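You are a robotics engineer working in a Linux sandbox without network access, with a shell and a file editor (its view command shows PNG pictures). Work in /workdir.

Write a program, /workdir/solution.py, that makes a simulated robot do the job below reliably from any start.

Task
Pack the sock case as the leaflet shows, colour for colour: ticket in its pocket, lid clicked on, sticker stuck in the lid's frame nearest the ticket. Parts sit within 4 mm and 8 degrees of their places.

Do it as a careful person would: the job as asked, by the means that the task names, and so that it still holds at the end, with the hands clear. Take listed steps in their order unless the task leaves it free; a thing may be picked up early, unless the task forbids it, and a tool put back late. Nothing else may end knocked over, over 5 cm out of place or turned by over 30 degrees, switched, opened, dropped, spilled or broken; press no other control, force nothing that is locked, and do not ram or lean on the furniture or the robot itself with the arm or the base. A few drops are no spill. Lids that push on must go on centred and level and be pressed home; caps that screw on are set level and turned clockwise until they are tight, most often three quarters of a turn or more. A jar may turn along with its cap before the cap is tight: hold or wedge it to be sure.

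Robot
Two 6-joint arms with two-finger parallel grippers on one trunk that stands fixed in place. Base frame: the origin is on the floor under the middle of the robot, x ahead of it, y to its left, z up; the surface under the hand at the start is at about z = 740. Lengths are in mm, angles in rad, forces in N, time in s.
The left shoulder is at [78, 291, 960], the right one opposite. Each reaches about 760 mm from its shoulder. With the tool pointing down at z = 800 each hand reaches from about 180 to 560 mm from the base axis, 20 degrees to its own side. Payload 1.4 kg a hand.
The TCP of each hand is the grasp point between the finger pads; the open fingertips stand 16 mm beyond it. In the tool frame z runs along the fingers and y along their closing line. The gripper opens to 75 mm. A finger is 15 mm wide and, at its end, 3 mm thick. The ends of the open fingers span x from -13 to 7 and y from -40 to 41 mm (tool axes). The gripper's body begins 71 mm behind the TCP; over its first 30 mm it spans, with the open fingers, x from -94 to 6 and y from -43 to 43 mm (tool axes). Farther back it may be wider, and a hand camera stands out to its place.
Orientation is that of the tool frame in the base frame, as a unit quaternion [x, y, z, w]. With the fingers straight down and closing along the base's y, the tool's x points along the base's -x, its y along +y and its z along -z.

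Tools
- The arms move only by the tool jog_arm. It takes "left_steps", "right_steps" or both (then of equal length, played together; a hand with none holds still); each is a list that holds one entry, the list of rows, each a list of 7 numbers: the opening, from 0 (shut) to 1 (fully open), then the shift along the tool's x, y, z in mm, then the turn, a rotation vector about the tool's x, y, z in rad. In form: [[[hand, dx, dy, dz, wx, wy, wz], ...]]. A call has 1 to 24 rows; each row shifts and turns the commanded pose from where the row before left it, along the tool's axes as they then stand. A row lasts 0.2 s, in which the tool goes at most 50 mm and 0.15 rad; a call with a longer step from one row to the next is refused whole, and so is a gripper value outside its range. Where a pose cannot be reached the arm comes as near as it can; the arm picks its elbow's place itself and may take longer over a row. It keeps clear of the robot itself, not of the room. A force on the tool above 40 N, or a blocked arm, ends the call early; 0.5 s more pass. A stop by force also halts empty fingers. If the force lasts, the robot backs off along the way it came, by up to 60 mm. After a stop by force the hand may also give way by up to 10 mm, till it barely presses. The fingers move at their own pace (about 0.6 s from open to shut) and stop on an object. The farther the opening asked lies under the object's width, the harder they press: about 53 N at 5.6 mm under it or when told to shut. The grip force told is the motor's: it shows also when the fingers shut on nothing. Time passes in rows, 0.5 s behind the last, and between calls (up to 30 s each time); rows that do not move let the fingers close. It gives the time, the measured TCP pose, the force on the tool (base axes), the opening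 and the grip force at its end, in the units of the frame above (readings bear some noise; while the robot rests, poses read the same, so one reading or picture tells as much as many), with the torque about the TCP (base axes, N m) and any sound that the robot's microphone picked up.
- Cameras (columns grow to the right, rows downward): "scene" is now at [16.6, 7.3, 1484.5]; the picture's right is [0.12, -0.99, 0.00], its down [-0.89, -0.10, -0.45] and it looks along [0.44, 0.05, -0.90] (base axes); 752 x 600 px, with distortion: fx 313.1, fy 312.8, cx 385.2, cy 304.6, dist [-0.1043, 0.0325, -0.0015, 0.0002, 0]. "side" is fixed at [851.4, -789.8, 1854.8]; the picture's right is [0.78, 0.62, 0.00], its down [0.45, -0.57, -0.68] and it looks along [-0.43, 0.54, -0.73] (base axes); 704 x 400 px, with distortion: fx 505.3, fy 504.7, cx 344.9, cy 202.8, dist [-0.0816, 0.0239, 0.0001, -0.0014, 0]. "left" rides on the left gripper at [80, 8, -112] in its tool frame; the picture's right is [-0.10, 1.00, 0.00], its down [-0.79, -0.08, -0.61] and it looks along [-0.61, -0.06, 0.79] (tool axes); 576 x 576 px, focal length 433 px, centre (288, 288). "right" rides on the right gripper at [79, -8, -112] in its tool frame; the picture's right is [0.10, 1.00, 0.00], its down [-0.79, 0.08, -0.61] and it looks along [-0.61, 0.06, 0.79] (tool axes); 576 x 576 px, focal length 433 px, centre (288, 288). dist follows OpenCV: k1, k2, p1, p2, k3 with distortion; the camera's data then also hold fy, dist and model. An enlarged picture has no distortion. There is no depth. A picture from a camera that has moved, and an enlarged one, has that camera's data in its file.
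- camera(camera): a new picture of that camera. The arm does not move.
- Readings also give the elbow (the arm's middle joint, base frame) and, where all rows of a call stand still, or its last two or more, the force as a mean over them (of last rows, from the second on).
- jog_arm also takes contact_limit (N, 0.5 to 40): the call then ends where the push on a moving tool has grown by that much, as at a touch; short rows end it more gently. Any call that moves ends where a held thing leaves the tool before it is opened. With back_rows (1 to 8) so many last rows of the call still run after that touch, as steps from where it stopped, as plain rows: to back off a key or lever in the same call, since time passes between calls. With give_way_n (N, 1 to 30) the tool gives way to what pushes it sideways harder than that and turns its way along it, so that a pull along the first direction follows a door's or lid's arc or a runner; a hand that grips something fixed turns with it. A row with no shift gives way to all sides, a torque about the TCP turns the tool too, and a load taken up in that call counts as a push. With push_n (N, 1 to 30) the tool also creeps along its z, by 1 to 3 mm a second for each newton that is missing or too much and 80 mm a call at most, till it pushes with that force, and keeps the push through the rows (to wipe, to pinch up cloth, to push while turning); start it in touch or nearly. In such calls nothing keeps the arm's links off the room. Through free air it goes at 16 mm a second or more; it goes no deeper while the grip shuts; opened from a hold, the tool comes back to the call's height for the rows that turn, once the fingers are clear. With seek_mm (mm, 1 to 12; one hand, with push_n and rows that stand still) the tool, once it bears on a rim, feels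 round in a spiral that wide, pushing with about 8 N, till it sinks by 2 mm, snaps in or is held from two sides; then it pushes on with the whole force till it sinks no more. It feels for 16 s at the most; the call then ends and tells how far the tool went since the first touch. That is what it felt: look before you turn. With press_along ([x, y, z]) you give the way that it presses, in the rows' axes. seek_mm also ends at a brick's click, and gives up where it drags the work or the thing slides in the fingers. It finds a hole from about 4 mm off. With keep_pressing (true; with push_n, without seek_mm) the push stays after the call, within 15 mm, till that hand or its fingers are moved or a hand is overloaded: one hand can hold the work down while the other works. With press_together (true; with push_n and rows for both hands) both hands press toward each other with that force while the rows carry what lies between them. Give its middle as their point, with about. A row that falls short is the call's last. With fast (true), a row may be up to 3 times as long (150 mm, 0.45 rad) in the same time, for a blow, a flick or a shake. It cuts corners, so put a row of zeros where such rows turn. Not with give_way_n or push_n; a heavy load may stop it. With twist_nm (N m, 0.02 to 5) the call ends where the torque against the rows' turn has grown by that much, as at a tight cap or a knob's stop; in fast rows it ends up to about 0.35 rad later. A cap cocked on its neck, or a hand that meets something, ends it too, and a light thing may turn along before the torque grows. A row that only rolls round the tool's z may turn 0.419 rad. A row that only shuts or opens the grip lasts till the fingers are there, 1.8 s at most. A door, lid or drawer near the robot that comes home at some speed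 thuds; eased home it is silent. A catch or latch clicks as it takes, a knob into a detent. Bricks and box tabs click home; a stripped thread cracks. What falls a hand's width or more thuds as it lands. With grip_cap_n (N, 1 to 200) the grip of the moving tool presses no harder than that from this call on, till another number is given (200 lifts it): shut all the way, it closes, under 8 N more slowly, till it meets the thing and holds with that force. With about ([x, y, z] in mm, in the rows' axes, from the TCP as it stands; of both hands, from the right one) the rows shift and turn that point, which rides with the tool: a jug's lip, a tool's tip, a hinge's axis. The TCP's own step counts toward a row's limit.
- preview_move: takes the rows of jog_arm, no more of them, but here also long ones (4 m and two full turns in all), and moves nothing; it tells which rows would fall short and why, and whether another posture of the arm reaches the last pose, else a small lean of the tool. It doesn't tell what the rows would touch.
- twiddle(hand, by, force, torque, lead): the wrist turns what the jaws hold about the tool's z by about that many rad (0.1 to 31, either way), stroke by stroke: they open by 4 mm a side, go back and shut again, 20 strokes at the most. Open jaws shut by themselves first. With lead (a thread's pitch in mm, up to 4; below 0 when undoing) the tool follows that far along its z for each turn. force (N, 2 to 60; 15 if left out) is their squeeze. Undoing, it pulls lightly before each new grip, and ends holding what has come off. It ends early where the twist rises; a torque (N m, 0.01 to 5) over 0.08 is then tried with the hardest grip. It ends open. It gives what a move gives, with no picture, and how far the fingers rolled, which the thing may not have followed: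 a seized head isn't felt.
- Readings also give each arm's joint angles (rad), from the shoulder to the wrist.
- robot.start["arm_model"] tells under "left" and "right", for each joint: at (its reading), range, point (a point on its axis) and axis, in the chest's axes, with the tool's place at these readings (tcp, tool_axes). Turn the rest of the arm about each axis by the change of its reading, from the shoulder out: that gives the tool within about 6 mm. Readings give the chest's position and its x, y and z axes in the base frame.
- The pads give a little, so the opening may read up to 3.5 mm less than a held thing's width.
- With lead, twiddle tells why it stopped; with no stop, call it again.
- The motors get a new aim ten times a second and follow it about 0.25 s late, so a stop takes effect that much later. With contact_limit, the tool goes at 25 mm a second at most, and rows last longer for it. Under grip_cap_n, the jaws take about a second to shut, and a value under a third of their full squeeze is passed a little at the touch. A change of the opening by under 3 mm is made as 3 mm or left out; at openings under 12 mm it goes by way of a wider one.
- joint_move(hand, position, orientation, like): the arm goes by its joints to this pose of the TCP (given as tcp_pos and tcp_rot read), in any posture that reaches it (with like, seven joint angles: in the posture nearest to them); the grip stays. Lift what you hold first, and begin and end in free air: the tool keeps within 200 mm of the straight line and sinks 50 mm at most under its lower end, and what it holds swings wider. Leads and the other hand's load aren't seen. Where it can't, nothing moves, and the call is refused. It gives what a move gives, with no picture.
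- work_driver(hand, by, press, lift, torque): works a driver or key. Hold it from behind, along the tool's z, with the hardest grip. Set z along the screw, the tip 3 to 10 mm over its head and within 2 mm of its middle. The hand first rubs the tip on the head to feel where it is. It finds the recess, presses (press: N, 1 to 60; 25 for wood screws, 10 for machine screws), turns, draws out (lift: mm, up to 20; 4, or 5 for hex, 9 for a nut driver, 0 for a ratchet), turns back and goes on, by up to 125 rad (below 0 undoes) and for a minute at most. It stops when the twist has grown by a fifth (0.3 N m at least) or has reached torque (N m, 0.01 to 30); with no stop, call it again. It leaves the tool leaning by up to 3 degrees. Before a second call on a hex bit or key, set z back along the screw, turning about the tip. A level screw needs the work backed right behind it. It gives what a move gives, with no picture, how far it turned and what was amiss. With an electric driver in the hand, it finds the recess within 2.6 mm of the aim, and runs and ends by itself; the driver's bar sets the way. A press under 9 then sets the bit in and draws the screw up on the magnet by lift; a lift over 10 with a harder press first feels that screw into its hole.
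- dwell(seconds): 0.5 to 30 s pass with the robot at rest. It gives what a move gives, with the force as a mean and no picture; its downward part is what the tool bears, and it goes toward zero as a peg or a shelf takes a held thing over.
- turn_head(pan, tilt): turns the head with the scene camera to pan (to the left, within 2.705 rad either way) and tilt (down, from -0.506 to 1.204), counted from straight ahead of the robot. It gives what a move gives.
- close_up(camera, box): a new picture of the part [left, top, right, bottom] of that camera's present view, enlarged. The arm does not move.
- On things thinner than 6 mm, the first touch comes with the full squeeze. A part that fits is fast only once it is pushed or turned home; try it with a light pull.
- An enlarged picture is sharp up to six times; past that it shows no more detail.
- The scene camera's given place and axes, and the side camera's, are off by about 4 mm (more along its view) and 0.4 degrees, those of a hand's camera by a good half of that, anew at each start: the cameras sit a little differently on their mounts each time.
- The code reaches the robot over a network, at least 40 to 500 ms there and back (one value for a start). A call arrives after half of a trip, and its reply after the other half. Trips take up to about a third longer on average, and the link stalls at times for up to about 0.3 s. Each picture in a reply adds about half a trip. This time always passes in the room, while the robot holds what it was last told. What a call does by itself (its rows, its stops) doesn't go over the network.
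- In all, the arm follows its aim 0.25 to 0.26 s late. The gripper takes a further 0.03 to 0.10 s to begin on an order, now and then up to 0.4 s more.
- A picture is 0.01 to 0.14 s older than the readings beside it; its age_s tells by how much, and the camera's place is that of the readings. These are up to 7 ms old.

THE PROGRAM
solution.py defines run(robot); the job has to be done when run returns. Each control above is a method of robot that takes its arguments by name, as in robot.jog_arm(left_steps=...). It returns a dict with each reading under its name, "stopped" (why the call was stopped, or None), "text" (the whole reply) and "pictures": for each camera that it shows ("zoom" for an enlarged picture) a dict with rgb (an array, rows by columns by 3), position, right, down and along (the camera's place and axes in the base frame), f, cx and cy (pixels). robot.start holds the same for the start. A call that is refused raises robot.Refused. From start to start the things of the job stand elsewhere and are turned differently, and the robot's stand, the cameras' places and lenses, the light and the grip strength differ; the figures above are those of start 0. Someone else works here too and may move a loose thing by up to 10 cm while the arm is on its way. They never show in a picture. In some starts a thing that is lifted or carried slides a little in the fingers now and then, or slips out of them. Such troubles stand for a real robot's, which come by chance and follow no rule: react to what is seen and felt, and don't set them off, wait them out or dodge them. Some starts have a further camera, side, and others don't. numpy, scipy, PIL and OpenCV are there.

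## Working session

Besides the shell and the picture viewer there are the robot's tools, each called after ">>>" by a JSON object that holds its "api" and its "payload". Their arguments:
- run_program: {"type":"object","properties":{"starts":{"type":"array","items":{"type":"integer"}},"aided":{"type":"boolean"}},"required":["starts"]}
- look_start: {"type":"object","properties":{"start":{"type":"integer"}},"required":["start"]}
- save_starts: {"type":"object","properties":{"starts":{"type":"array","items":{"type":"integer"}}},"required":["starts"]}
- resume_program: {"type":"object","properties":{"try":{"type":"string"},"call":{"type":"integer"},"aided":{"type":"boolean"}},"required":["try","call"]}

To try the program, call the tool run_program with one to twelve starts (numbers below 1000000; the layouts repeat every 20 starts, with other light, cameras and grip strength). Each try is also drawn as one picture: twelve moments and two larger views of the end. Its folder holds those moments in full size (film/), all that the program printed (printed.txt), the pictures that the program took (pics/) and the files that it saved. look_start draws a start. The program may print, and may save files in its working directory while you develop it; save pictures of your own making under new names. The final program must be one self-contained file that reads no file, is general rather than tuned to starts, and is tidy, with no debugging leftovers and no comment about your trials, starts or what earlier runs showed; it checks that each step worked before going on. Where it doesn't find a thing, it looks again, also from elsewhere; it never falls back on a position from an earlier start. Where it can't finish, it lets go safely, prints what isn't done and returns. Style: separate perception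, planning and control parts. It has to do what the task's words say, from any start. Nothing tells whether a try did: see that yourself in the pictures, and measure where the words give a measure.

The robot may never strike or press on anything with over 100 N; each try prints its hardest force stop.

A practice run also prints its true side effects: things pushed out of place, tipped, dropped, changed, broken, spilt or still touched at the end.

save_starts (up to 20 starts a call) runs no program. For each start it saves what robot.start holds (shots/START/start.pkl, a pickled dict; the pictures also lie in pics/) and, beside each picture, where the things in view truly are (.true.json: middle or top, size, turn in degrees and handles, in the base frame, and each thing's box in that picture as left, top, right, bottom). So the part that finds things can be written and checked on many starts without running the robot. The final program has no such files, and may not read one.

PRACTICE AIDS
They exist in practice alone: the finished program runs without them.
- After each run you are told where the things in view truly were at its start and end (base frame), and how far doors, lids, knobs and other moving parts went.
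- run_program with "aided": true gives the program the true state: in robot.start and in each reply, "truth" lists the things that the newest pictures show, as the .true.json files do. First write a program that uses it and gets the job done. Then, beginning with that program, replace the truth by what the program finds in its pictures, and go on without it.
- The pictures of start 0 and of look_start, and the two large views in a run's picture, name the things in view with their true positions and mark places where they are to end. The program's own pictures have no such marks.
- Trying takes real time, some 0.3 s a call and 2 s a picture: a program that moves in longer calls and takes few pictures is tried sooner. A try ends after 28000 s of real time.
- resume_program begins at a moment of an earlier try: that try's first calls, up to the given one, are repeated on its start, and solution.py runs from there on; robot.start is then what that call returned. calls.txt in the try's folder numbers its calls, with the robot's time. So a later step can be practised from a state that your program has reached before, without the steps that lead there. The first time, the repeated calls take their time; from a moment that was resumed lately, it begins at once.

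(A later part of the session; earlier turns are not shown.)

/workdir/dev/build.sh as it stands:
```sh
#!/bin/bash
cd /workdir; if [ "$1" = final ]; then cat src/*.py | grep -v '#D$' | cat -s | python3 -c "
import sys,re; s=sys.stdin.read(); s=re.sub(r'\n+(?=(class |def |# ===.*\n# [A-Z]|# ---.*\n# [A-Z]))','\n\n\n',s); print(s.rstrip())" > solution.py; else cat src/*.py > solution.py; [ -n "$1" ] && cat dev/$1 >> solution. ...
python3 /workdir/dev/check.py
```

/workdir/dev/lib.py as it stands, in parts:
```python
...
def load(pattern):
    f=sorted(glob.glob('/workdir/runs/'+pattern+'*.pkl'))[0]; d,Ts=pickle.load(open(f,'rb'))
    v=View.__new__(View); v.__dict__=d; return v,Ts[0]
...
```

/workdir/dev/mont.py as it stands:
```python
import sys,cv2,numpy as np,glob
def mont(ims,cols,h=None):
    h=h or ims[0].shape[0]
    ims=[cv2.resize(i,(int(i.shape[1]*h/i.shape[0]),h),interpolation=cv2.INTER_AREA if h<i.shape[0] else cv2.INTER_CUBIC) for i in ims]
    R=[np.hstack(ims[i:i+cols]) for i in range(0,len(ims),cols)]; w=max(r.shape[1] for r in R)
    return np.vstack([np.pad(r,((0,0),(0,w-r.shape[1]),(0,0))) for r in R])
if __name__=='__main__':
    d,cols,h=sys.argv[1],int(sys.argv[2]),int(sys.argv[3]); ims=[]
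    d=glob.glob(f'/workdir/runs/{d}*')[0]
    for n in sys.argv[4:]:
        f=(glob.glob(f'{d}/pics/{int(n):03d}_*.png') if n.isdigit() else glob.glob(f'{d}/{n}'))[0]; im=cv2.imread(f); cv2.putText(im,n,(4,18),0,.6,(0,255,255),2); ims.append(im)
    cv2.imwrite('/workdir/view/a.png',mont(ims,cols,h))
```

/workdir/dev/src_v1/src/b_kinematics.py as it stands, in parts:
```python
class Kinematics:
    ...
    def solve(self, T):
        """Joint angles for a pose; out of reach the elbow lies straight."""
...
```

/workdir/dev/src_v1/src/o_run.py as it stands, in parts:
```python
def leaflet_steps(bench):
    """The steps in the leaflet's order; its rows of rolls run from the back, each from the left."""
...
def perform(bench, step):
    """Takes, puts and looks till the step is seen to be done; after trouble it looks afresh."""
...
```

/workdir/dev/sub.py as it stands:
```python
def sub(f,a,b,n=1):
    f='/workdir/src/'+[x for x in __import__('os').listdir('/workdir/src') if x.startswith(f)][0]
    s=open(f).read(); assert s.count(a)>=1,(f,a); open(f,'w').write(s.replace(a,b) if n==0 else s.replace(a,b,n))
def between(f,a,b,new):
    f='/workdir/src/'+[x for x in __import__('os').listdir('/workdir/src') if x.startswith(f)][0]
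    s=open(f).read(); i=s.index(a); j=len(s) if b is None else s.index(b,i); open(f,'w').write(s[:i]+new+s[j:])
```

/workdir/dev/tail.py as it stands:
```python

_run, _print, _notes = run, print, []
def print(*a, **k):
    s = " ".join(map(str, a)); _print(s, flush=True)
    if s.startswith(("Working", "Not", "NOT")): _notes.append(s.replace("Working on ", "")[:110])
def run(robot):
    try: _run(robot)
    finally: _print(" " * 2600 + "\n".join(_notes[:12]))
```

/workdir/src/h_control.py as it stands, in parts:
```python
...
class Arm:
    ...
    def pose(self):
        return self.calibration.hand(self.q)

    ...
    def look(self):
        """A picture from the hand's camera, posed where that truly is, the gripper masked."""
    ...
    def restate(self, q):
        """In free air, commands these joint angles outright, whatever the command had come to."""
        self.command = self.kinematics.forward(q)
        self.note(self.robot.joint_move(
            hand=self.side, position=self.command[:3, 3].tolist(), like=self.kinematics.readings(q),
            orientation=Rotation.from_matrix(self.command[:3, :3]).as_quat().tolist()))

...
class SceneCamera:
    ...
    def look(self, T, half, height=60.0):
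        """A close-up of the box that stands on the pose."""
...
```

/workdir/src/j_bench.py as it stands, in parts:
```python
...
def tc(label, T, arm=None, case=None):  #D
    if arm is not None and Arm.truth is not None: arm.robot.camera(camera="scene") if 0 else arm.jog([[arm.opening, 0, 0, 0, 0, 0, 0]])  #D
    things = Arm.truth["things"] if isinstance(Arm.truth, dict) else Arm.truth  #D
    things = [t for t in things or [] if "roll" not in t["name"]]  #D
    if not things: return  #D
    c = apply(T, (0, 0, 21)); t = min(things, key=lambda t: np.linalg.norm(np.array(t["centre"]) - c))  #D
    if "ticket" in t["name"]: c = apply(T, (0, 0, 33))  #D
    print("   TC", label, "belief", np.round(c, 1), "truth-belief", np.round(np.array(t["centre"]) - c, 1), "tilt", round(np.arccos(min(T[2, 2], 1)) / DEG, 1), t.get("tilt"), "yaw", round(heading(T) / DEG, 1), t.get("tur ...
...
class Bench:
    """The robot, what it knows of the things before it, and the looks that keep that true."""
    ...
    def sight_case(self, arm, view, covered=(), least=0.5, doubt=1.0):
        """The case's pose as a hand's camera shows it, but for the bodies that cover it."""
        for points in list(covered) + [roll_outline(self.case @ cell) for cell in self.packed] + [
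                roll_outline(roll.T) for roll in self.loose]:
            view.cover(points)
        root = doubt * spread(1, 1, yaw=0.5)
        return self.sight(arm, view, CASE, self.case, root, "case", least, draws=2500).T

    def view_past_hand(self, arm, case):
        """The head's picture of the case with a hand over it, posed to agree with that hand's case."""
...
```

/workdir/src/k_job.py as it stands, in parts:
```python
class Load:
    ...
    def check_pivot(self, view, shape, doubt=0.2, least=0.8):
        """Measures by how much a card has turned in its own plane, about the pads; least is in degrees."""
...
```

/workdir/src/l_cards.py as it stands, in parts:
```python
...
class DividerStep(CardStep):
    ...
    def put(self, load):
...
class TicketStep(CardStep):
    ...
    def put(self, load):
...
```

```bash
cd /workdir; for r in runs/049_*; do echo "#### $r"; grep -a "^==\|pivot\|past hand\|TC look\|seated \|wide\|Working" $r/printed.txt | grep -v "TC seated" | cut -c1-150; done | head -230
```

```text
#### runs/049_start0
== 0 the things found and within reach 0.0
== 1 the long divider in its place 100.8
   pivot 0.2 1.0 11 [ 0.1  0.1 -0.2  0.1  0.  -0. ]
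   past hand 0.88 176 [-0.1 -0.   0.   0.   0.  -0. ]
   pivot 1.0 0.78 73 [-0.8  2.   1.2 -0.7 -0.  -0.1]
   TC look belief [480.8  -5.8 808.3] truth-belief [ 5.2 -5.2  3.7] tilt 0.1 1 yaw -179.6 90.0 
   pivot 0.2 1.0 11 [ 0.1  0.3 -0.7  0.5  0.  -0. ]
   past hand 0.89 174 [-0.2 -0.1  0.   0.   0.  -0.1]
   pivot 1.0 0.76 71 [-0.5 -1.5  1.6 -0.7 -0.   0. ]
   TC look belief [480.9  -5.8 796.3] truth-belief [ 4.1 -5.2  3.7] tilt 0.5 1 yaw -179.9 90.0 
  seated 0.73 [ 0.7 -0.5 -0.   0.   0.   0. ] 0.9 [87]
== 2 the long divider in its place 193.1
   pivot 0.2 1.0 13 [-0.  -0.4  1.  -0.7 -0.   0. ]
   past hand 0.87 169 [ 0.1  0.1  0.   0.   0.  -0. ]
   pivot 1.0 0.89 71 [ 0.2  0.7 -0.2  0.5 -0.   0.1]
   TC look belief [423.2   3.5 813.2] truth-belief [ 5.8 -5.5  2.8] tilt 1.1 2 yaw -179.6 90.0 
   pivot 0.2 1.0 13 [ 0.  -0.1  0.4 -0.2  0.  -0. ]
   past hand 0.88 161 [ 0.1  0.2  0.   0.   0.  -0. ]
   pivot 1.0 0.85 78 [ 0.7  1.6 -0.2 -0.3  0.  -0. ]
   TC look belief [421.6  -8.8 828.7] truth-belief [ 3.4 -4.2  0.3] tilt 5.3 6 yaw 179.9 90.0 
   pivot 0.2 1.0 13 [ 0.   0.1 -0.4  0.3  0.   0. ]
   past hand 0.91 172 [ 0.1 -0.   0.   0.   0.  -0. ]
   pivot 1.0 0.81 55 [-0.4 -1.1  0.9 -0.4 -0.   0. ]
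   TC look belief [420.4  -8.2 810.3] truth-belief [ 5.6 -2.8  2.7] tilt 0.4 1 yaw -179.6 90.0 
   pivot 0.2 1.0 13 [-0.   0.1 -0.4  0.2  0.   0. ]
   past hand 0.91 168 [-0.  -0.2  0.   0.   0.  -0.1]
   pivot 1.0 0.84 57 [-0.5 -2.5  1.1 -0.3 -0.   0.1]
   TC look belief [422.6  -7.7 796.5] truth-belief [ 5.4 -3.3  2.5] tilt 0.1 1 yaw 179.7 90.0 
  seated 0.71 [ 0.4 -0.6 -0.   0.   0.  -0. ] 0.8 [84]
#### runs/049_start1
== 0 the things found and within reach 0.0
== 1 the long divider in its place 153.6
   pivot 0.2 1.0 2 [-0. -0. -0. -0.  0. -0.]
   past hand 0.89 202 [-0.3 -1.   0.   0.   0.  -0.4]
   pivot 1.0 0.83 91 [ 0.5 -2.2 -0.5 -0.   0.  -0.1]
   TC look belief [553.8  57.9 812.2] truth-belief [ 4.2 -0.9 -0.2] tilt 0.2 1 yaw -6.6 -97.0 
   pivot 0.2 1.0 2 [ 0.  0.  0.  0. -0.  0.]
   past hand 0.91 202 [-1.3 -1.9  0.   0.   0.  -0.9]
   pivot 1.0 0.8 87 [ 0.9 -2.7 -0.9 -0.4  0.  -0.2]
   TC look belief [552.7  57.7 799.1] truth-belief [ 4.3 -1.7 -0.1] tilt 0.7 0 yaw -7.5 -98.0 
  seated 0.79 [ 1.1 -1.6 -0.   0.   0.  -0.3] 2.3 [91]
== 2 the long divider in its place 254.6
   pivot 0.2 1.0 6 [-0.  0.  0.  0. -0. -0.]
   past hand 0.9 161 [-0. -0.  0.  0.  0. -0.]
   pivot 1.0 0.78 77 [ 0.6 -1.8 -0.8 -0.3  0.  -0.1]
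   TC look belief [495.4  65.9 807.4] truth-belief [ 4.6 -0.9 -0.4] tilt 0.4 1 yaw -8.1 -98.0 
   pivot 0.2 1.0 6 [-0.  0.  0.  0. -0. -0.]
   past hand 0.93 166 [-0.9 -0.5  0.   0.   0.  -0.4]
   pivot 1.0 0.76 76 [ 0.6 -1.5 -0.4 -0.1  0.  -0.1]
   TC look belief [494.7  64.6 798.2] truth-belief [4.3 0.4 0.8] tilt 0.6 1 yaw -8.2 -98.0 
  seated 0.79 [ 0.5 -1.4 -0.  -0.   0.   0. ] 1.5 [91]
#### runs/049_start11
== 0 the things found and within reach 0.0
== 1 the long divider in its place 174.9
   pivot 0.2 1.0 8 [-0.1  0.   0.1  0.1  0.  -0. ]
   past hand 0.85 165 [ 0.1 -0.   0.   0.   0.   0. ]
   pivot 1.0 0.85 79 [ 1.4 -1.6 -0.3 -0.5  0.  -0.1]
   TC look belief [443.6  92.5 810. ] truth-belief [-7.6 -3.5  0. ] tilt 0.8 1 yaw 0.2 -90.0 
   pivot 0.2 1.0 8 [-0.1 -0.  -0.1 -0.1 -0.  -0. ]
   past hand 0.87 178 [ 0.1 -0.2  0.   0.   0.  -0. ]
   pivot 1.0 0.93 86 [ 1.3 -2.  -0.8 -0.7  0.  -0.1]
   TC look belief [444.   92.5 795.4] truth-belief [-8.  -3.5  0.6] tilt 0.3 1 yaw -0.1 -90.0 
  seated 0.84 [ 1.7 -0.9 -0.1 -0.   0.  -0. ] 1.9 [111]
== 2 the long divider in its place 249.5
   pivot 0.2 1.0 10 [-0.1  0.1  0.3  0.2  0.  -0. ]
   past hand 0.79 151 [ 0.2  0.2  0.   0.   0.  -0. ]
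   pivot 1.0 0.72 48 [ 1.3 -0.8  0.3 -0.1  0.  -0.1]
   TC look belief [387.3  96.7 814.9] truth-belief [-7.3 -4.7  2.1] tilt 0.5 1 yaw -0.0 -90.0 
   pivot 0.2 0.9 9 [-0.1 -0.  -0.  -0.  -0.  -0. ]
   past hand 0.82 152 [0.3 0.7 0.  0.  0.  0.1]
   pivot 1.0 0.71 48 [ 0.7  1.4  5.6  3.5  0.  -0.1]
   TC look belief [386.6  96.4 809.2] truth-belief [-7.6 -4.4  1.8] tilt 3.9 5 yaw -0.2 -90.0 
   pivot 0.2 1.0 11 [-0.   0.   0.1  0.  -0.  -0. ]
   past hand 0.81 149 [0.4 0.7 0.  0.  0.  0.1]
   pivot 1.0 0.91 62 [-0.8 -0.8 -0.3  0.3 -0.  -0. ]
   TC look belief [385.   92.4 829.7] truth-belief [-8.  -4.4 -0.7] tilt 4.8 5 yaw 0.3 -90.0 
   pivot 0.2 0.64 7 [-0.1 -0.1 -0.2 -0.1 -0.  -0. ]
   past hand 0.81 153 [0.3 0.6 0.  0.  0.  0.1]
   pivot 1.0 0.72 50 [ 0.  -0.4  0.9  0.5  0.   0. ]
   TC look belief [387.1  92.4 814.7] truth-belief [-7.1 -3.4  1.3] tilt 0.3 1 yaw -0.0 -90.0 
   pivot 0.2 1.0 11 [-0.1 -0.2 -0.4 -0.3 -0.  -0. ]
   past hand 0.84 156 [0.3 0.6 0.  0.  0.  0.1]
   pivot 1.0 0.76 51 [ 1.2 -1.1 -0.4 -0.1  0.  -0.2]
   TC look belief [387.4  92.8 799.6] truth-belief [-8.4 -3.8  0.4] tilt 0.2 1 yaw 0.0 -90.0 
  seated 0.85 [ 1.6 -0.9 -0.1 -0.   0.   0. ] 1.9 [113]
#### runs/049_start13
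== 0 the things found and within reach 0.0
== 1 the long divider in its place 119.8
   pivot 0.2 0.0 0 [ 0.  0.  0.  0. -0.  0.]
   past hand 0.85 199 [0.3 0.4 0.  0.  0.  0.1]
   pivot 1.0 0.87 97 [ -2.   -7.3 -21.8 -13.8   0.    0.2]
   TC look belief [558.6  51.5 799.4] truth-belief [ 4.4  7.5 -2.4] tilt 13.1 12 yaw -6.3 -96.0 
   pivot 0.2 0.0 0 [ 0.  0.  0.  0. -0.  0.]
   past hand 0.85 205 [ 1.5  0.8  0.   0.   0.  -0.4]
   pivot 1.0 0.83 93 [-1.8  0.  -2.7 -0.9 -0.   0. ]
   TC look belief [557.5  51.8 817.5] truth-belief [ 4.5  8.2 -5.5] tilt 4.1 4 yaw -7.7 -97.0 
   pivot 0.2 0.0 0 [ 0.  0.  0.  0. -0.  0.]
   past hand 0.86 205 [ 1.5  0.5  0.   0.   0.  -0.5]
   pivot 1.0 0.86 95 [-1.8 -2.1 -3.6 -1.1 -0.  -0.1]
   TC look belief [554.9  51.4 812.9] truth-belief [ 5.1  7.6 -4.9] tilt 0.1 1 yaw -7.2 -97.0 
   pivot 0.2 0.0 0 [ 0.  0.  0.  0. -0.  0.]
   past hand 0.87 206 [ 1.5  0.4  0.   0.   0.  -0.5]
   pivot 1.0 0.74 82 [-1.8 -0.  -2.9 -1.2 -0.   0.1]
   TC look belief [555.8  50.1 800.7] truth-belief [ 4.2  7.9 -3.7] tilt 0.2 0 yaw -7.8 -98.0 
  seated 0.81 [ 1.4 -0.3  0.   0.   0.  -0.1] 1.7 [98]
== 2 the long divider in its place 216.6
   pivot 0.2 1.0 7 [ 0.1  0.   0.1  0.  -0.   0. ]
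   past hand 0.86 169 [-0.2  0.   0.   0.   0.  -0. ]
   pivot 1.0 0.72 71 [ 0.  -2.7 -0.8  0.3 -0.  -0.2]
   TC look belief [508.6  73.8 816.6] truth-belief [6.4 3.2 1.4] tilt 1.3 3 yaw -7.7 -98.0 
   pivot 0.2 1.0 7 [ 0.1  0.   0.1  0.  -0.   0. ]
   past hand 0.84 157 [-0.1  0.   0.   0.   0.  -0. ]
   pivot 1.0 0.71 65 [-0.3 -2.6 -0.5  0.4 -0.  -0.2]
   TC look belief [502.1  61.2 834. ] truth-belief [ 4.9  2.8 -1. ] tilt 5.6 6 yaw -7.6 -98.0 
   pivot 0.2 1.0 7 [ 0.  0.  0.  0. -0.  0.]
   past hand 0.86 156 [-0.2  0.   0.   0.   0.  -0. ]
   pivot 1.0 0.72 71 [-0.3 -2.4 -0.6  0.4 -0.  -0.2]
   TC look belief [502.6  61.3 816.5] truth-belief [6.4 3.7 1.5] tilt 0.7 2 yaw -7.7 -98.0 
   pivot 0.2 1.0 7 [ 0.  0.  0.  0. -0.  0.]
   past hand 0.86 154 [-0.2  0.1  0.   0.   0.   0. ]
   pivot 1.0 0.69 68 [-0.3 -2.5 -1.   0.3 -0.  -0.2]
   TC look belief [502.7  63.4 815. ] truth-belief [6.3 2.6 2. ] tilt 1.0 3 yaw -8.3 -99.0 
   pivot 0.2 1.0 7 [ 0.1  0.   0.1  0.1 -0.   0. ]
   past hand 0.84 157 [-0.1  0.1  0.   0.   0.   0. ]
   pivot 1.0 0.85 89 [-0.2 -2.8 -1.   0.1 -0.  -0.2]
   TC look belief [497.5  61.1 825.9] truth-belief [ 5.5  2.9 -0.9] tilt 5.2 5 yaw -7.5 -98.0 
   pivot 0.2 1.0 7 [ 0.1  0.   0.   0.  -0.   0. ]
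   past hand 0.85 153 [-0.1 -0.1  0.   0.   0.   0. ]
   pivot 1.0 0.83 83 [ 0.2 -2.7 -1.4 -0.3 -0.  -0.2]
   TC look belief [501.7  64.9 817.3] truth-belief [6.3 3.1 1.7] tilt 0.5 2 yaw -6.8 -97.0 
   pivot 0.2 1.0 7 [-0. -0. -0. -0.  0. -0.]
   past hand 0.84 151 [-0.1  0.   0.   0.   0.   0. ]
   pivot 1.0 0.76 75 [ 0.4 -0.3  4.8  3.6  0.  -0.2]
   TC look belief [501.6  64.8 808.7] truth-belief [6.4 4.2 1.3] tilt 4.2 5 yaw -7.8 -98.0 
   pivot 0.2 1.0 7 [ 0.1 -0.  -0.  -0.   0.   0. ]
   past hand 0.82 148 [-1.4 -3.   0.   0.   0.  -0.5]
   pivot 1.0 0.91 90 [-0.4 -1.7  0.4  0.9 -0.  -0.1]
   TC look belief [494.1  57.6 823.4] truth-belief [4.9 4.4 0.6] tilt 4.0 5 yaw -7.1 -98.0 
Working on the long divider in its place: the long divider doesn't go down
   pivot 0.2 1.0 8 [-0.1  0.   0.1  0.  -0.  -0. ]
   past hand 0.84 159 [-0.1 -0.   0.   0.   0.  -0. ]
   pivot 1.0 0.61 57 [-0.3 -1.7 -1.5 -0.4 -0.  -0.1]
   TC look belief [500.6  59.9 813.5] truth-belief [6.4 4.1 0.5] tilt 1.9 3 yaw -8.1 -99.0 
   pivot 0.2 1.0 8 [-0.1 -0.1 -0.2 -0.1 -0.  -0. ]
   past hand 0.85 161 [-0.2  0.1  0.   0.   0.  -0. ]
   pivot 1.0 0.69 65 [-0.6 -2.  -1.5 -0.2 -0.  -0.2]
   TC look belief [500.8  60.5 815.2] truth-belief [7.2 3.5 0.8] tilt 1.0 3 yaw -8.5 -99.0 
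   pivot 0.2 1.0 8 [0.  0.  0.1 0.1 0.  0. ]
   past hand 0.83 151 [-0.2  0.1  0.   0.   0.  -0. ]
   pivot 1.0 0.92 93 [-0.6 -1.9 -1.9 -0.7 -0.  -0.1]
   TC look belief [494.   57.7 823.4] truth-belief [ 6.   4.3 -2.4] tilt 5.0 4 yaw -7.5 -98.0 
   pivot 0.2 1.0 8 [-0.1 -0.1 -0.1 -0.1  0.  -0. ]
   past hand 0.83 150 [-0.3  0.1  0.   0.   0.  -0.1]
   pivot 1.0 0.78 74 [-0.6 -1.9 -1.8 -0.4 -0.  -0.1]
   TC look belief [498.1  56.4 818.1] truth-belief [ 5.9  4.6 -0.1] tilt 0.3 2 yaw -8.7 -99.0 
   pivot 0.2 1.0 8 [ 0.1  0.   0.   0.  -0.   0. ]
   past hand 0.81 150 [-0.1  0.1  0.   0.   0.  -0. ]
   pivot 1.0 0.65 58 [-0.6 -2.2 -1.9 -0.5 -0.  -0.1]
   TC look belief [499.   57.3 837.2] truth-belief [ 5.   3.7 -2.2] tilt 5.9 5 yaw -8.4 -99.0 
   pivot 0.2 1.0 8 [-0.   0.   0.1  0.1  0.  -0. ]
   past hand 0.85 151 [-0.1  0.1  0.   0.   0.  -0. ]
   pivot 1.0 0.89 86 [-0.2 -1.6 -2.1 -1.  -0.  -0.1]
   TC look belief [496.1  57.5 811.9] truth-belief [ 5.9  5.5 -0.9] tilt 1.2 1 yaw -7.8 -98.0 
   pivot 0.2 1.0 8 [-0. -0. -0. -0. -0. -0.]
   past hand 0.88 160 [ 0.  -0.1  0.   0.   0.  -0.1]
   pivot 1.0 0.73 69 [ 0.8 -2.6 -1.6 -0.8  0.  -0.2]
   TC look belief [497.1  57.9 798.2] truth-belief [ 4.9  5.1 -1.2] tilt 0.6 1 yaw -8.1 -98.0 
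  seated 0.83 [ 1.3 -1.2 -0.1 -0.   0.  -0.2] 2.1 [101]
#### runs/049_start158
== 0 the things found and within reach 0.0
== 1 the long divider in its place 124.7
   pivot 0.2 1.0 3 [-0. -0. -0. -0.  0. -0.]
   past hand 0.87 200 [ 0.1 -0.1  0.   0.   0.  -0. ]
   pivot 1.0 0.84 92 [ 0.4 -1.7 -0.6 -0.2  0.  -0.1]
   TC look belief [560.7  60.3 812. ] truth-belief [ 2.3 -0.3  0. ] tilt 0.1 1 yaw -5.6 -96.0 
   pivot 0.2 0.33 1 [ 0.  0.  0.  0. -0.  0.]
   past hand 0.91 195 [ 0.1 -0.4  0.   0.   0.  -0.1]
   pivot 1.0 0.83 91 [ 1.1 -3.2 -1.1 -0.6  0.  -0.2]
   TC look belief [561.5  59.1 788.7] truth-belief [ 1.5 -0.1 -1.7] tilt 0.7 0 yaw -6.3 -96.0 
  seated 0.75 [ 1.  -0.5  0.   0.   0.  -0.3] 1.6 [91]
== 2 the long divider in its place 200.8
   pivot 0.2 1.0 7 [-0.  0.  0.  0. -0. -0.]
   past hand 0.89 170 [ 0.1 -0.   0.   0.   0.  -0. ]
   pivot 1.0 0.71 71 [-0.6 -2.  -1.3 -0.  -0.  -0.2]
   TC look belief [511.3  77.6 817.1] truth-belief [ 2.7 -1.6  0.9] tilt 1.1 2 yaw -6.2 -97.0 
   pivot 0.2 1.0 7 [-0.   0.   0.1  0.1 -0.  -0. ]
   past hand 0.87 166 [-0.  0.  0.  0.  0. -0.]
   pivot 1.0 0.72 76 [-0.7 -1.6 -0.8  0.2 -0.  -0.1]
   TC look belief [505.7  65.7 833. ] truth-belief [ 2.3 -0.7 -1. ] tilt 5.7 6 yaw -6.4 -97.0 
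   pivot 0.2 1.0 7 [-0. -0.  0.  0. -0. -0.]
   past hand 0.89 165 [-0.  -0.1  0.   0.   0.  -0. ]
   pivot 1.0 0.77 78 [-0.8 -1.2 -1.2 -0.  -0.  -0.1]
   TC look belief [503.6  66.3 813.4] truth-belief [ 2.4 -1.3  0.6] tilt 0.5 1 yaw -6.0 -96.0 
   pivot 0.2 1.0 7 [-0.1 -0.  -0.  -0.   0.  -0. ]
   past hand 0.97 175 [ 0. -0.  0.  0.  0. -0.]
   pivot 1.0 0.76 77 [ 1.  -2.4 -0.5 -0.3  0.  -0.2]
   TC look belief [503.   66.3 796.2] truth-belief [ 2.  -0.3 -0.2] tilt 0.5 0 yaw -6.2 -96.0 
  seated 0.74 [ 1.5 -0.5  0.   0.   0.  -0.1] 1.9 [89]
#### runs/049_start8
== 0 the things found and within reach 0.0
== 1 the long divider in its place 87.1
   pivot 0.2 1.0 10 [-0.1 -0.3  0.7 -0.4  0.   0. ]
   past hand 0.91 186 [ 0.1 -0.2  0.   0.   0.  -0. ]
   pivot 1.0 0.93 94 [-0.4  1.5  0.9 -0.4 -0.   0. ]
   TC look belief [ 477.9 -112.   808. ] truth-belief [ 8.1  1.  -4. ] tilt 0.6 1 yaw -179.8 90.0 
   pivot 0.2 1.0 10 [-0.1 -0.2  0.5 -0.3  0.   0. ]
   past hand 0.92 185 [ 0.1 -0.2  0.   0.   0.  -0.1]
   pivot 1.0 0.9 92 [-0.5  1.5  0.9 -0.3 -0.   0. ]
   TC look belief [ 478.4 -114.3  798.5] truth-belief [ 7.6  3.3 -3.5] tilt 0.6 1 yaw 179.8 90.0 
  seated 0.8 [ 1.2 -0.8 -0.   0.   0.   0.3] 2.0 [101]
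== 2 the long divider in its place 160.4
   pivot 0.2 1.0 11 [-0.1 -0.4  0.9 -0.6 -0.   0. ]
   past hand 0.89 162 [ 0.  0.  0.  0.  0. -0.]
   pivot 1.0 0.88 61 [-0.3  1.3  2.  -1.3 -0.  -0. ]
   TC look belief [ 418.1 -110.8  813.1] truth-belief [ 8.9  0.8 -1.1] tilt 0.5 1 yaw -179.9 90.0 
   pivot 0.2 1.0 11 [-0.1 -0.4  1.1 -0.7 -0.   0. ]
   past hand 0.91 165 [ 0. -0.  0.  0.  0. -0.]
   pivot 1.0 0.81 56 [-0.5  0.7  1.8 -1.  -0.  -0. ]
   TC look belief [ 419.9 -114.4  799.6] truth-belief [ 8.1  3.4 -0.6] tilt 0.4 2 yaw 179.5 90.0 
  seated 0.77 [ 1.1 -0.   0.1 -0.   0.   0.1] 1.3 [96]
```

```bash
cd /workdir; awk '/^== 1/{p=1} p' runs/049_start13/printed.txt | grep -av "^         \|past hand\|pivot 0.2\|find \|^ *$" | cut -c1-190 | head -150
```

```text
== 1 the long divider in its place 119.8
  plan long divider right 0.64 pitch 35
   sight rack 0.49 233 [-3.2  1.1 -0.5  0.   0.5  0.3]
   racked 0.51 65 [-0.1 -0.1 -0.  -0.   0.1  0.2]
   TC source belief [ 436.3 -214.3  772.9] truth-belief [9.7 4.3 1.1] tilt 0.7 0 yaw 0.3 -90.0 
     settle 0 [-0.1 -0.5 -0.3 -0.1  0.1 -0.2]
     settle 0 [-0.7 -0.8  1.3 -0.1 -0.2  0.1]
   gap 1.1 [-0.2 -0.1  2.  -0.2 -0.1  0.4]
   TC lifted belief [ 432.5 -212.7  806.9] truth-belief [11.5  2.7  0.1] tilt 1.9 1 yaw -0.3 -90.0 
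   held 0.68 39 [ 0.1 -0.8 -0.8 -0.1  0.1  0.1] | 0.68 39 [ 0.1 -0.8 -2.  -0.7  0.1  0. ]
   sight case 0.55 76 [ 0.7  1.1 -0.8  0.   0.3  0.2]
   TC hover belief [552.8  56.3 850.4] truth-belief [  4.2   2.7 -27.4] tilt 5.6 9 yaw -7.1 -97.0 [524.9  57.8 748.2   0.    0.3  -7. ]
     settle 1 [ 0.4  0.6  1.1 -0.1 -0.1 -0.1]
     settle 2 [ 0.5  0.2 -2.7 -0.2  0.  -0. ]
   at [-0.5  4.3 42.7] [ 5.7 -0.   0. ] [ 0.9 -0.3  4.4]
   at [ 0.4  3.6 43.3] [ 6.9 -0.1  0.4] [8.9 3.2 2.8]
   at [ 3.3  3.4 44.3] [ 2.7 -0.4  0.9] [-10.5  -5.6   2.5]
   at [ 3.8  3.4 46.1] [ 1.7 -0.2  0.9] [-11.4  -6.4   2.7]
   at [ 4.3  3.  45.6] [ 0.7 -0.4  0.8] [-3.1 -5.5  5.5]
   sight case 0.51 70 [ 1.4  3.9 -2.6 -0.3 -0.2  0.2]
   pivot 1.0 0.87 97 [ -2.   -7.3 -21.8 -13.8   0.    0.2]
   TC look belief [558.6  51.5 799.4] truth-belief [ 4.4  7.5 -2.4] tilt 13.1 12 yaw -6.3 -96.0 
   at [ 3.5 -7.8 52.4] [-12.9   0.3   0.8] [-3.6 -4.5  5.1]
   sight case 0.61 56 [ 3.2  0.4  0.9 -0.   0.  -0.5]
   pivot 1.0 0.83 93 [-1.8  0.  -2.7 -0.9 -0.   0. ]
   TC look belief [557.5  51.8 817.5] truth-belief [ 4.5  8.2 -5.5] tilt 4.1 4 yaw -7.7 -97.0 
     settle 3 [-0.3  0.   0.5  0.3 -0.4  0. ]
     settle 3 [ 1.8 -0.4  2.3 -0.1  0.   0. ]
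   at [-1.8  8.4 39.7] [ 5.6 -0.  -0. ] [ 7.7  1.9 -1.7]
   at [-1.  -2.9 42.9] [ 6.1 -0.   0.4] [ 8.7  3.5 -2.6]
   at [-1.  -2.4 39.8] [0.6 0.2 0.6] [-9.  -1.8  0.4]
   at [-1.6 -2.3 38.4] [0.2 0.1 0.5] [2.1 0.2 3.8]
   sight case 0.55 51 [ 0.9 -0.4 -0.9 -0.2  0.1 -0.5]
   pivot 1.0 0.86 95 [-1.8 -2.1 -3.6 -1.1 -0.  -0.1]
   TC look belief [554.9  51.4 812.9] truth-belief [ 5.1  7.6 -4.9] tilt 0.1 1 yaw -7.2 -97.0 
   at [-0.7 -1.6 38. ] [0.2 0.2 0.5] [0.7 0.3 2.5]
   at [-0.7 -1.6 38. ] [0.2 0.2 0.5] [0.7 0.3 2.5]
     settle 0 [ 0.4 -0.6 -0.   0.1 -0.3  0.1]
   sight case 0.53 59 [ 2.4  0.1 -1.8 -0.2  0.2 -0.5]
   pivot 1.0 0.74 82 [-1.8 -0.  -2.9 -1.2 -0.   0.1]
   TC look belief [555.8  50.1 800.7] truth-belief [ 4.2  7.9 -3.7] tilt 0.2 0 yaw -7.8 -98.0 
   at [-2.  -3.1 26.9] [ 0.2  0.1 -0.1] [1.5 0.7 3.1]
   at [-0.7 -0.9  3.9] [0.5 0.2 0.1] [-3.4 -2.5  6.4]
   TC seated belief [554.3  50.9 777. ] truth-belief [ 7.7  9.1 -3. ] tilt 0.5 0 yaw -7.7 -98.0 
     settle 0 [ 2.7  0.8  1.1  0.1 -0.6 -0.1]
   rim 0.01
   rim 0.01
  seated 0.81 [ 1.4 -0.3  0.   0.   0.  -0.1] 1.7 [98]
== 2 the long divider in its place 216.6
  plan long divider right 1.0 pitch 20
   sight rack 0.53 176 [-3.   0.1 -0.4  0.   0.4  0.3]
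   racked 0.61 80 [ 0.2 -0.1 -0.1 -0.1 -0.  -0.1]
   TC source belief [ 412.3 -215.6  773.2] truth-belief [9.7 5.6 0.8] tilt 0.4 0 yaw 0.3 -90.0 
     settle 1 [ 0.5  1.4  0.4  0.2 -0.4 -0. ]
     settle 4 [ 0.6 -0.7  1.1 -0.2 -0.  -0. ]
   gap 1.1 [-0.2  1.1  1.4 -0.1 -0.2  0. ]
   TC lifted belief [ 410.7 -215.6  809.8] truth-belief [11.3  5.6  1.2] tilt 0.2 1 yaw 0.3 -90.0 
   held 0.81 43 [-1.3  1.4  0.6  0.   1.   0.4] | 0.82 44 [-1.3  0.8  0.6 -0.4  1.   0.4]
   sight case 0.72 118 [ 0.   0.5 -1.3 -0.2  0.4  0.1]
   TC hover belief [494.6  66.  848. ] truth-belief [ 6.4  3.  -0. ] tilt 5.9 6 yaw -7.4 -98.0 [525.7  57.5 747.7  -0.1   0.4  -7.6]
     settle 3 [-0.6  0.3  0.4  0.1  0.2 -0.2]
     settle 0 [-0.4 -1.7 -1.8 -0.   0.1  0.1]
   at [ 0.4  6.2 41.8] [ 5.6 -0.1 -0.1] [ 1.1 -1.3  3.1]
   at [ 0.7  4.7 40.7] [ 5.6 -0.  -0.1] [ 7.6  5.2 -0.5]
   at [ 4.   8.8 43. ] [ 1.2 -0.9 -0.1] [-9.1 -5.9 -0.3]
   at [ 4.5 10.  43.1] [ 1.  -0.9 -0.1] [-5.5 -3.5  1.2]
   at [ 7.8 13.9 42.3] [ 1.  -1.4 -0.1] [-9.3 -6.1  1.8]
   sight case 0.73 96 [ 0.3 -0.1 -1.9 -0.3  0.6  0.1]
   pivot 1.0 0.72 71 [ 0.  -2.7 -0.8  0.3 -0.  -0.2]
   TC look belief [508.6  73.8 816.6] truth-belief [6.4 3.2 1.4] tilt 1.3 3 yaw -7.7 -98.0 
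   at [ 7.3 13.7 41.5] [ 1.  -1.6 -0.1] [-8.1 -6.2  0.3]
   sight case 0.71 101 [ 1.6  0.4  0.2 -0.1  0.3  0. ]
   pivot 1.0 0.71 65 [-0.3 -2.6 -0.5  0.4 -0.  -0.2]
   TC look belief [502.1  61.2 834. ] truth-belief [ 4.9  2.8 -1. ] tilt 5.6 6 yaw -7.6 -98.0 
     settle 2 [ 0.2  0.   0.9  0.1 -0.1  0.2]
     settle 0 [ 0.5 -0.2 -2.   0.2 -0.1  0.1]
   at [-0.5  8.2 44. ] [ 5.3  0.1 -0.1] [ 1.3 -0.5  2.5]
   at [-1.   0.8 43.2] [6.6 0.4 0.6] [ 8.6  4.7 -0.9]
   at [ 1.9  1.  42.6] [ 1.1 -0.5  0.4] [-8.4 -4.6 -0.8]
   at [ 2.1  0.7 42.7] [ 0.4 -0.8  0.3] [-5.9 -4.8  1.7]
   at [ 2.3  0.8 42.2] [ 0.4 -0.9  0.1] [-0.3  0.2  6. ]
   sight case 0.7 105 [ 0.6 -0.6 -2.2 -0.3  0.4 -0.1]
   pivot 1.0 0.72 71 [-0.3 -2.4 -0.6  0.4 -0.  -0.2]
   TC look belief [502.6  61.3 816.5] truth-belief [6.4 3.7 1.5] tilt 0.7 2 yaw -7.7 -98.0 
   at [ 3.4  0.8 42.8] [ 0.4 -1.   0.2] [-1.9  0.1  6.5]
   at [ 3.4  0.8 42.8] [ 0.4 -1.   0.2] [-1.9  0.1  6.5]
     settle 5 [-1.7 -1.7 -5.8 -0.3  0.2 -0.1]
   sight case 0.74 113 [-0.6  0.6 -3.4 -0.2  0.6  0.1]
   pivot 1.0 0.69 68 [-0.3 -2.5 -1.   0.3 -0.  -0.2]
   TC look belief [502.7  63.4 815. ] truth-belief [6.3 2.6 2. ] tilt 1.0 3 yaw -8.3 -99.0 
   at [ 2.4  1.7 42.7] [ 0.3 -1.5 -0.7] [ 3.6  0.2 13.3]
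   sight case 0.74 105 [ 0.9  0.3 -0.  -0.2  0.3  0.1]
   pivot 1.0 0.85 89 [-0.2 -2.8 -1.   0.1 -0.  -0.2]
   TC look belief [497.5  61.1 825.9] truth-belief [ 5.5  2.9 -0.9] tilt 5.2 5 yaw -7.5 -98.0 
     settle 5 [ 0.3 -0.3  0.6 -0.1  0.1  0.1]
     settle 2 [-0.1  0.6 -0.1 -0.3  0.  -0.1]
   at [ 0.1 10.4 38.1] [ 5.8 -0.   0.1] [-7.6 -4.4 -1. ]
   at [ 2.2  4.6 40. ] [ 7.7 -0.3  1.3] [ 8.5  6.  -0.5]
   at [ 3.6  3.3 40.2] [ 2.2 -1.1  0.6] [-8.4 -3.6  0.3]
   at [ 3.2  3.4 41.2] [ 1.  -0.9  0.8] [-8.7 -4.9  0.4]
   at [ 3.2  4.  42.6] [ 0.4 -0.8  0.8] [-8.9 -6.1  1.6]
   sight case 0.73 104 [ 0.4 -0.8 -1.9 -0.5  0.4 -0. ]
   pivot 1.0 0.83 83 [ 0.2 -2.7 -1.4 -0.3 -0.  -0.2]
   TC look belief [501.7  64.9 817.3] truth-belief [6.3 3.1 1.7] tilt 0.5 2 yaw -6.8 -97.0 
   at [ 3.7  4.3 43. ] [ 0.5 -0.8  0.9] [-6.6 -4.8  1.4]
   at [ 3.7  4.3 43. ] [ 0.5 -0.8  0.9] [-6.6 -4.8  1.4]
     settle 5 [-1.7 -2.4  1.1 -1.2  0.1  0. ]
   sight case 0.78 112 [ 0.2 -0.5 -2.7 -0.5  0.6  0.1]
   pivot 1.0 0.76 75 [ 0.4 -0.3  4.8  3.6  0.  -0.2]
   TC look belief [501.6  64.8 808.7] truth-belief [6.4 4.2 1.3] tilt 4.2 5 yaw -7.8 -98.0 
   at [ 1.1  5.7 26.8] [ 4.6 -0.5 -0.1] [-1.6 -1.9  4.3]
   sight case 0.69 99 [ 0.2 -3.6  0.5 -0.3  0.2 -0.5]
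   pivot 1.0 0.91 90 [-0.4 -1.7  0.4  0.9 -0.  -0.1]
   TC look belief [494.1  57.6 823.4] truth-belief [4.9 4.4 0.6] tilt 4.0 5 yaw -7.1 -98.0 
Working on the long divider in its place: the long divider doesn't go down
   held 1.0 63 [-1.1  0.8  0.2  0.   0.9  0.3] | 1.0 62 [-1.   0.7  0.4  0.1  0.9  0.3]
   sight case 0.75 130 [ 0.2 -0.2 -1.6 -0.3  0.4 -0. ]
   TC hover belief [484.5  53.8 835.3] truth-belief [ 5.5  3.2 -4.3] tilt 4.5 1 yaw -7.9 -98.0 [523.9  53.4 747.4  -0.2   0.4  -8.2]
     settle 7 [ 0.3  0.9  0.9  0.4 -0.6  0.1]
     settle 0 [-0.6 -0.2 -1.1  0.2  0.1  0.2]
   at [ 0.6  4.7 41.1] [ 5.3 -0.1 -0.2] [8.2 4.3 0.8]
   at [ 0.   2.1 41.6] [6.5 0.  0.6] [ 8.3  5.2 -0.8]
   at [ 2.7  3.9 44.9] [ 2.2 -0.6  0.1] [-7.5 -6.4  1. ]
   at [ 3.2  3.  45.2] [ 0.9 -0.4  0.1] [-9.3 -8.   2.6]
   at [ 3.4  2.4 43.4] [-1.2 -1.4  0. ] [-8.4 -5.3  4.3]
   sight case 0.75 113 [-0.2 -0.2 -1.7 -0.3  0.4 -0.1]
   pivot 1.0 0.61 57 [-0.3 -1.7 -1.5 -0.4 -0.  -0.1]
   TC look belief [500.6  59.9 813.5] truth-belief [6.4 4.1 0.5] tilt 1.9 3 yaw -8.1 -99.0 
   at [ 3.6  1.9 42.4] [-1.4 -1.3  0.1] [-8.5 -6.2  4. ]
   at [ 3.6  1.9 42.4] [-1.4 -1.3  0.1] [-8.5 -6.2  4. ]
     settle 5 [-2.7 -1.5 -5.   0.1  0.7  0.1]
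   sight case 0.77 118 [-1.   0.7 -3.2 -0.3  0.6  0.1]
   pivot 1.0 0.69 65 [-0.6 -2.  -1.5 -0.2 -0.  -0.2]
   TC look belief [500.8  60.5 815.2] truth-belief [7.2 3.5 0.8] tilt 1.0 3 yaw -8.5 -99.0 
   at [ 3.1  1.8 42.1] [ 0.4 -1.4 -0.5] [-0.5 -0.6 11.7]
   sight case 0.67 96 [ 0.4  0.5  0.3 -0.1  0.3  0. ]
   pivot 1.0 0.92 93 [-0.6 -1.9 -1.9 -0.7 -0.  -0.1]
   TC look belief [494.   57.7 823.4] truth-belief [ 6.   4.3 -2.4] tilt 5.0 4 yaw -7.5 -98.0 
     settle 6 [-0.7  0.1  1.2  0.  -0.   0.1]
     settle 3 [ 2.   1.7  1.3  0.8 -0.6 -0. ]
   at [-2.   6.3 40.7] [ 4.7  0.6 -0. ] [-3.  -1.2  1.9]
   at [-0.4 -1.5 45.3] [6.3 0.2 0.2] [ 9.1  5.5 -0.2]
   at [-1.  -1.4 44.7] [ 1.2 -0.2  0.3] [-9.6 -4.9  1.6]
   at [-0.8 -1.5 44.5] [ 0.2 -0.3  0.2] [-8.8 -5.1  3.2]
   at [-0.1 -1.9 44.3] [ 0.  -0.4 -0.4] [ 4.9  4.2 11.2]
   sight case 0.78 138 [ 0.7 -0.6 -2.5 -0.3  0.3 -0.1]
   pivot 1.0 0.78 74 [-0.6 -1.9 -1.8 -0.4 -0.  -0.1]
   TC look belief [498.1  56.4 818.1] truth-belief [ 5.9  4.6 -0.1] tilt 0.3 2 yaw -8.7 -99.0 
   at [-0.2 -1.1 45.5] [ 0.2 -0.4 -0.5] [4.  4.2 9.9]
   sight case 0.75 114 [ 1.1  0.6  0.6 -0.1  0.3  0.1]
```

```bash
cd /workdir; cat > /tmp/e.py <<'E'
import sys; sys.path.insert(0,'/workdir/dev')
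from sub import sub,between
between('l_','    def look(self, load):','    def put(self, load):','''    def look(self, load):
        """Looks how the card now lies in the hand, and returns the case's pose."""
        view = load.arm.look()
        load.check_pivot(view, self.card.top)
        case = self.sight_case(load, view, 2.0)
        self.look_from_head(load, case)
        return case

    def look_from_head(self, load, case):
        """The head's camera sees a long divider from the side, and so shows a turn that the hand's doesn't."""
        view = self.bench.view_past_hand(load.arm, case) if self.between_guides else None
        if view is not None:
            load.check_pivot(view, self.card.top, 1.0, 1.5)
        tc("look", load.pose, load.arm)  #D

''')
sub('l_','''        tc("hover", load.pose, arm, case)  #D
        for gap, push''','''        self.look_from_head(load, case)
        for gap, push''')
E
python3 /tmp/e.py; cat > dev/only.py <<'E'
def _run0(robot):
    bench=Bench(robot); steps=leaflet_steps(bench)
    bench.racked=bench.racked[1:]; steps[0].slides=[]
    print(perform(bench,steps[0]))
    steps[1].released=True
    print(perform(bench,steps[1]))
    print(perform(bench,steps[2]))
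run=_run0
E
dev/build.sh only.py; grep -n "Arm(robot\|robot.start" src/*.py | head; cat dev/prep.py | head -60
```

```text
src/h_control.py:49:        self.kinematics = Kinematics(robot.start["arm_model"][side])
src/h_control.py:51:        self.command = reading(robot.start, side)
src/h_control.py:52:        self.given_mount = inverse(self.command) @ View(robot.start["pictures"][side]).T
src/h_control.py:57:        self.note(robot.start)
src/h_control.py:315:        self.whole = View(robot.start["pictures"]["scene"])
src/j_bench.py:45:        self.left, self.right = self.arms = [Arm(robot, side) for side in ("left", "right")]
src/o_run.py:51:    import pickle; pickle.dump(robot.start, open("start.pkl", "wb"))  #D
"""prep.py RUN:STEP[:only,only] ...   builds a resume solution; prints the call to resume at"""
import sys,glob,json,pickle,os,re,shutil
cfg=[]
for spec in sys.argv[1:]:
    p=spec.split(':'); d=glob.glob('/workdir/runs/'+p[0]+('' if '_' in p[0] else '*'))[0]; i=int(p[1]); only=[int(x) for x in p[2].split(',')] if len(p)>2 else []
    t=pickle.load(open(d+'/state%02d.pkl'%i,'rb'))[-1]
    L=[l.split() for l in open(d+'/calls.txt').read().split('\n') if re.match(r'\d+ [\d.]+ s',l)]
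    k=max(j for j,l in enumerate(L) if float(l[1])<=t+0.06)
    print(d,i,t,'call',L[k][0],[' '.join(l) for l in L[k:k+3]]); cfg.append([d,i,only,t])
json.dump(cfg,open('/workdir/dev/resume.json','w'))
os.system('/workdir/dev/build.sh resume.py')
```

```bash
cd /workdir; cat dev/resume.py; cat > dev/only.py <<'E'
def _run0(robot):
    import pickle
    s=dict(robot.start); st=pickle.load(open('/workdir/shots/18/start.pkl','rb'))
    s['arm_model']=st['arm_model']; s['pictures']={c:robot.camera(camera=c)['pictures'][c] for c in ('left','right','scene')}
    class R:
        start=s
        def __getattr__(self,k): return getattr(robot,k)
    bench=Bench(R()); steps=leaflet_steps(bench)
    for a in bench.arms: a.restate(a.kinematics.solve(a.command))
    bench.racked=bench.racked[1:]; steps[0].slides=[]
    print(perform(bench,steps[0]))
    steps[1].released=True
    print("== 1",perform(bench,steps[1]))
    print("== 2",perform(bench,steps[2]))
run=_run0
E
dev/build.sh only.py
```

```text
class Proxy:
    def __init__(s, robot, start): s._r, s.start = robot, start
    def __getattr__(s, k): return getattr(s._r, k)
def run(robot):
    import pickle, json
    folder, first, only, _ = min(json.load(open("/workdir/dev/resume.json")), key=lambda c: abs(c[3] - robot.start.get("time_s", c[3])))
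    print("resumed", folder, first, robot.start.get("time_s"))
    bench = Bench(Proxy(robot, pickle.load(open(folder + "/start.pkl", "rb"))))
    arms, state, bench.scene.correction, slots, _ = pickle.load(open(folder + "/state%02d.pkl" % first, "rb"))
    pickle.dump(bench.robot.start, open("start.pkl", "wb"))
    for arm, (a, c, t) in zip(bench.arms, arms):
        arm.__dict__.update(a); arm.calibration.__dict__.update(c); arm.trail.__dict__.update(t)
    bench.__dict__.update(state); bench.racked = [c for c in bench.racked if c.slot in slots]
    steps = leaflet_steps(bench)
    rolls = steps[6]; rolls.drift += state["drift"]; bench.scene.white = state["white"]
    for s, (r, sense, tol) in zip(rolls.cells, state["rolls"]):
        s.sense, s.tolerance = sense, tol
        if r: s.released = (getattr(bench, r[0]), *r[1:])
    rolls.open = [s for s in rolls.cells if not s.released]
    bench.packed = [s.cell for s in rolls.cells if s.released]
    for index, step in enumerate(steps):
        label = index + 12 * (index > 6)
        if (18 if label == 6 else label) < first or (only and label not in only): continue
        print("==", label, step.name, max(a.time for a in bench.arms))
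        if label != 6: keep(bench, rolls, label)
        if not perform(bench, step):
            print("NOT DONE", step.name)
            return
```

>>> {"api": "resume_program", "payload": {"try": "045_start158", "call": 108, "aided": true}}

```text
start 158: the program ran to its end; ended at 437 s after 134 calls; force stops 0; side effects: none; picture: runs/050_start158/film.png
truly, at the start (base frame, mm): long divider middle [446.0, -210.0, 774.0], turned -90.0 degrees; long divider middle [421.0, -210.0, 774.0], turned -90.0 degrees; short divider middle [396.0, -210.0, 774.0], turned -90.0 degrees; short divider middle [371.0, -210.0, 774.0], turned -90.0 degrees; short divider middle [346.0, -210.0, 774.0], turned -90.0 degrees; pink ticket middle [321.0, -210.0, 786.0], turned -90.0 degrees; teal rolled face cloth middle [417.0, 370.0, 782.0], turned -120.0 degrees; white rolled face cloth middle [632.0, 427.0, 782.0], turned -122.0 degrees; white rolled face cloth middle [727.0, 522.0, 764.0], turned 83.0 degrees; teal rolled face cloth middle [348.0, 234.0, 782.0], turned 3.0 degrees; red sock roll middle [515.0, 346.0, 782.0], turned 98.0 degrees; yellow sock roll middle [576.0, 528.0, 782.0], turned 168.0 degrees; red sock roll middle [496.0, 463.0, 782.0], turned -69.0 degrees; yellow sock roll middle [349.0, 451.0, 782.0], turned -84.0 degrees; black sock roll middle [610.0, 264.0, 782.0], turned -74.0 degrees; black sock roll middle [430.0, 262.0, 782.0], turned -23.0 degrees
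truly, at the end (base frame, mm): long divider middle [560.0, 58.0, 774.0], turned -97.0 degrees; long divider middle [503.0, 64.0, 774.0], turned -97.0 degrees; short divider middle [396.0, -210.0, 774.0], turned -90.0 degrees; short divider middle [371.0, -210.0, 774.0], turned -90.0 degrees; short divider middle [346.0, -210.0, 774.0], turned -90.0 degrees; pink ticket middle [322.0, -210.0, 786.0], turned -90.0 degrees; teal rolled face cloth middle [417.0, 370.0, 782.0], turned -120.0 degrees; white rolled face cloth middle [632.0, 427.0, 782.0], turned -122.0 degrees; white rolled face cloth middle [727.0, 522.0, 764.0], turned 83.0 degrees; teal rolled face cloth middle [348.0, 234.0, 782.0], turned 3.0 degrees; red sock roll middle [515.0, 346.0, 782.0], turned 98.0 degrees; yellow sock roll middle [576.0, 528.0, 782.0], turned 168.0 degrees; red sock roll middle [496.0, 463.0, 782.0], turned -69.0 degrees; yellow sock roll middle [349.0, 451.0, 782.0], turned -84.0 degrees; black sock roll middle [610.0, 264.0, 782.0], turned -74.0 degrees; black sock roll middle [430.0, 262.0, 782.0], turned -23.0 degrees
```

```bash
cd /workdir; grep -a "^==\|pivot 1\|seated \|wide\|Working\|plan \|racked\|True\|False" runs/050_start158/printed.txt | cut -c1-170; dev/build.sh; grep -n "ONLY" solution.py
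```

```text
True
  wide 0.8 [-22.5   0.9  -0.   -0.   -0.2  14.3]
  seated 0.8 [-22.5   0.9  -0.   -0.   -0.2  14.3] 50.9 [-69]
  plan long divider right 0.08 pitch 40
   racked 0.9 72 [ 0.3  0.  -0.   0.   0.1  0.2]
   pivot 1.0 0.35 37 [ 0.5 -0.9 -1.6 -1.5  0.   0. ]
   pivot 1.0 0.84 88 [-0.3 -0.8 -0.5  0.1 -0.  -0. ]
   pivot 1.0 0.88 91 [ 0.2 -1.8 -1.  -0.4  0.  -0.1]
   TC seated belief [554.8  55.8 774.1] truth-belief [ 5.2  2.2 -0.1] tilt 0.4 0 yaw -6.9 -97.0 
  seated 0.82 [ 1.5 -0.6 -0.1 -0.   0.  -0.1] 1.9 [107]
== 1 True
  plan long divider right 1.0 pitch 20
   racked 0.82 108 [ 0.1  0.   0.1  0.1 -0.1  0. ]
   pivot 1.0 0.83 52 [ 1.1 -3.  -1.1 -0.7  0.  -0.1]
   pivot 1.0 0.8 81 [-0.2 -2.2 -2.1 -0.8 -0.  -0.1]
   pivot 1.0 0.78 79 [ 1.8 -3.4 -1.7 -1.2  0.  -0.2]
   TC seated belief [497.8  64.2 773.6] truth-belief [ 5.2 -0.2  0.4] tilt 0.7 0 yaw -6.8 -97.0 
  seated 0.76 [ 1.7 -0.6  0.   0.   0.1 -0. ] 1.9 [92]
== 2 True
2826:        if ONLY and label not in ONLY: continue  #D
2835:ONLY = None  #D
```

```bash
cd /workdir; ls runs/050_start158/d*pivot.png; python3 - <<'E'
import glob,cv2,sys
sys.path.insert(0,'dev')
from mont import mont
fs=sorted(glob.glob('runs/050_start158/d*pivot.png'))
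cv2.imwrite('view/a.png',mont([cv2.imread(f) for f in fs],3,500))
E
```

```text
runs/050_start158/d020_pivot.png
runs/050_start158/d022_pivot.png
runs/050_start158/d024_pivot.png
runs/050_start158/d033_pivot.png
runs/050_start158/d035_pivot.png
runs/050_start158/d037_pivot.png
```

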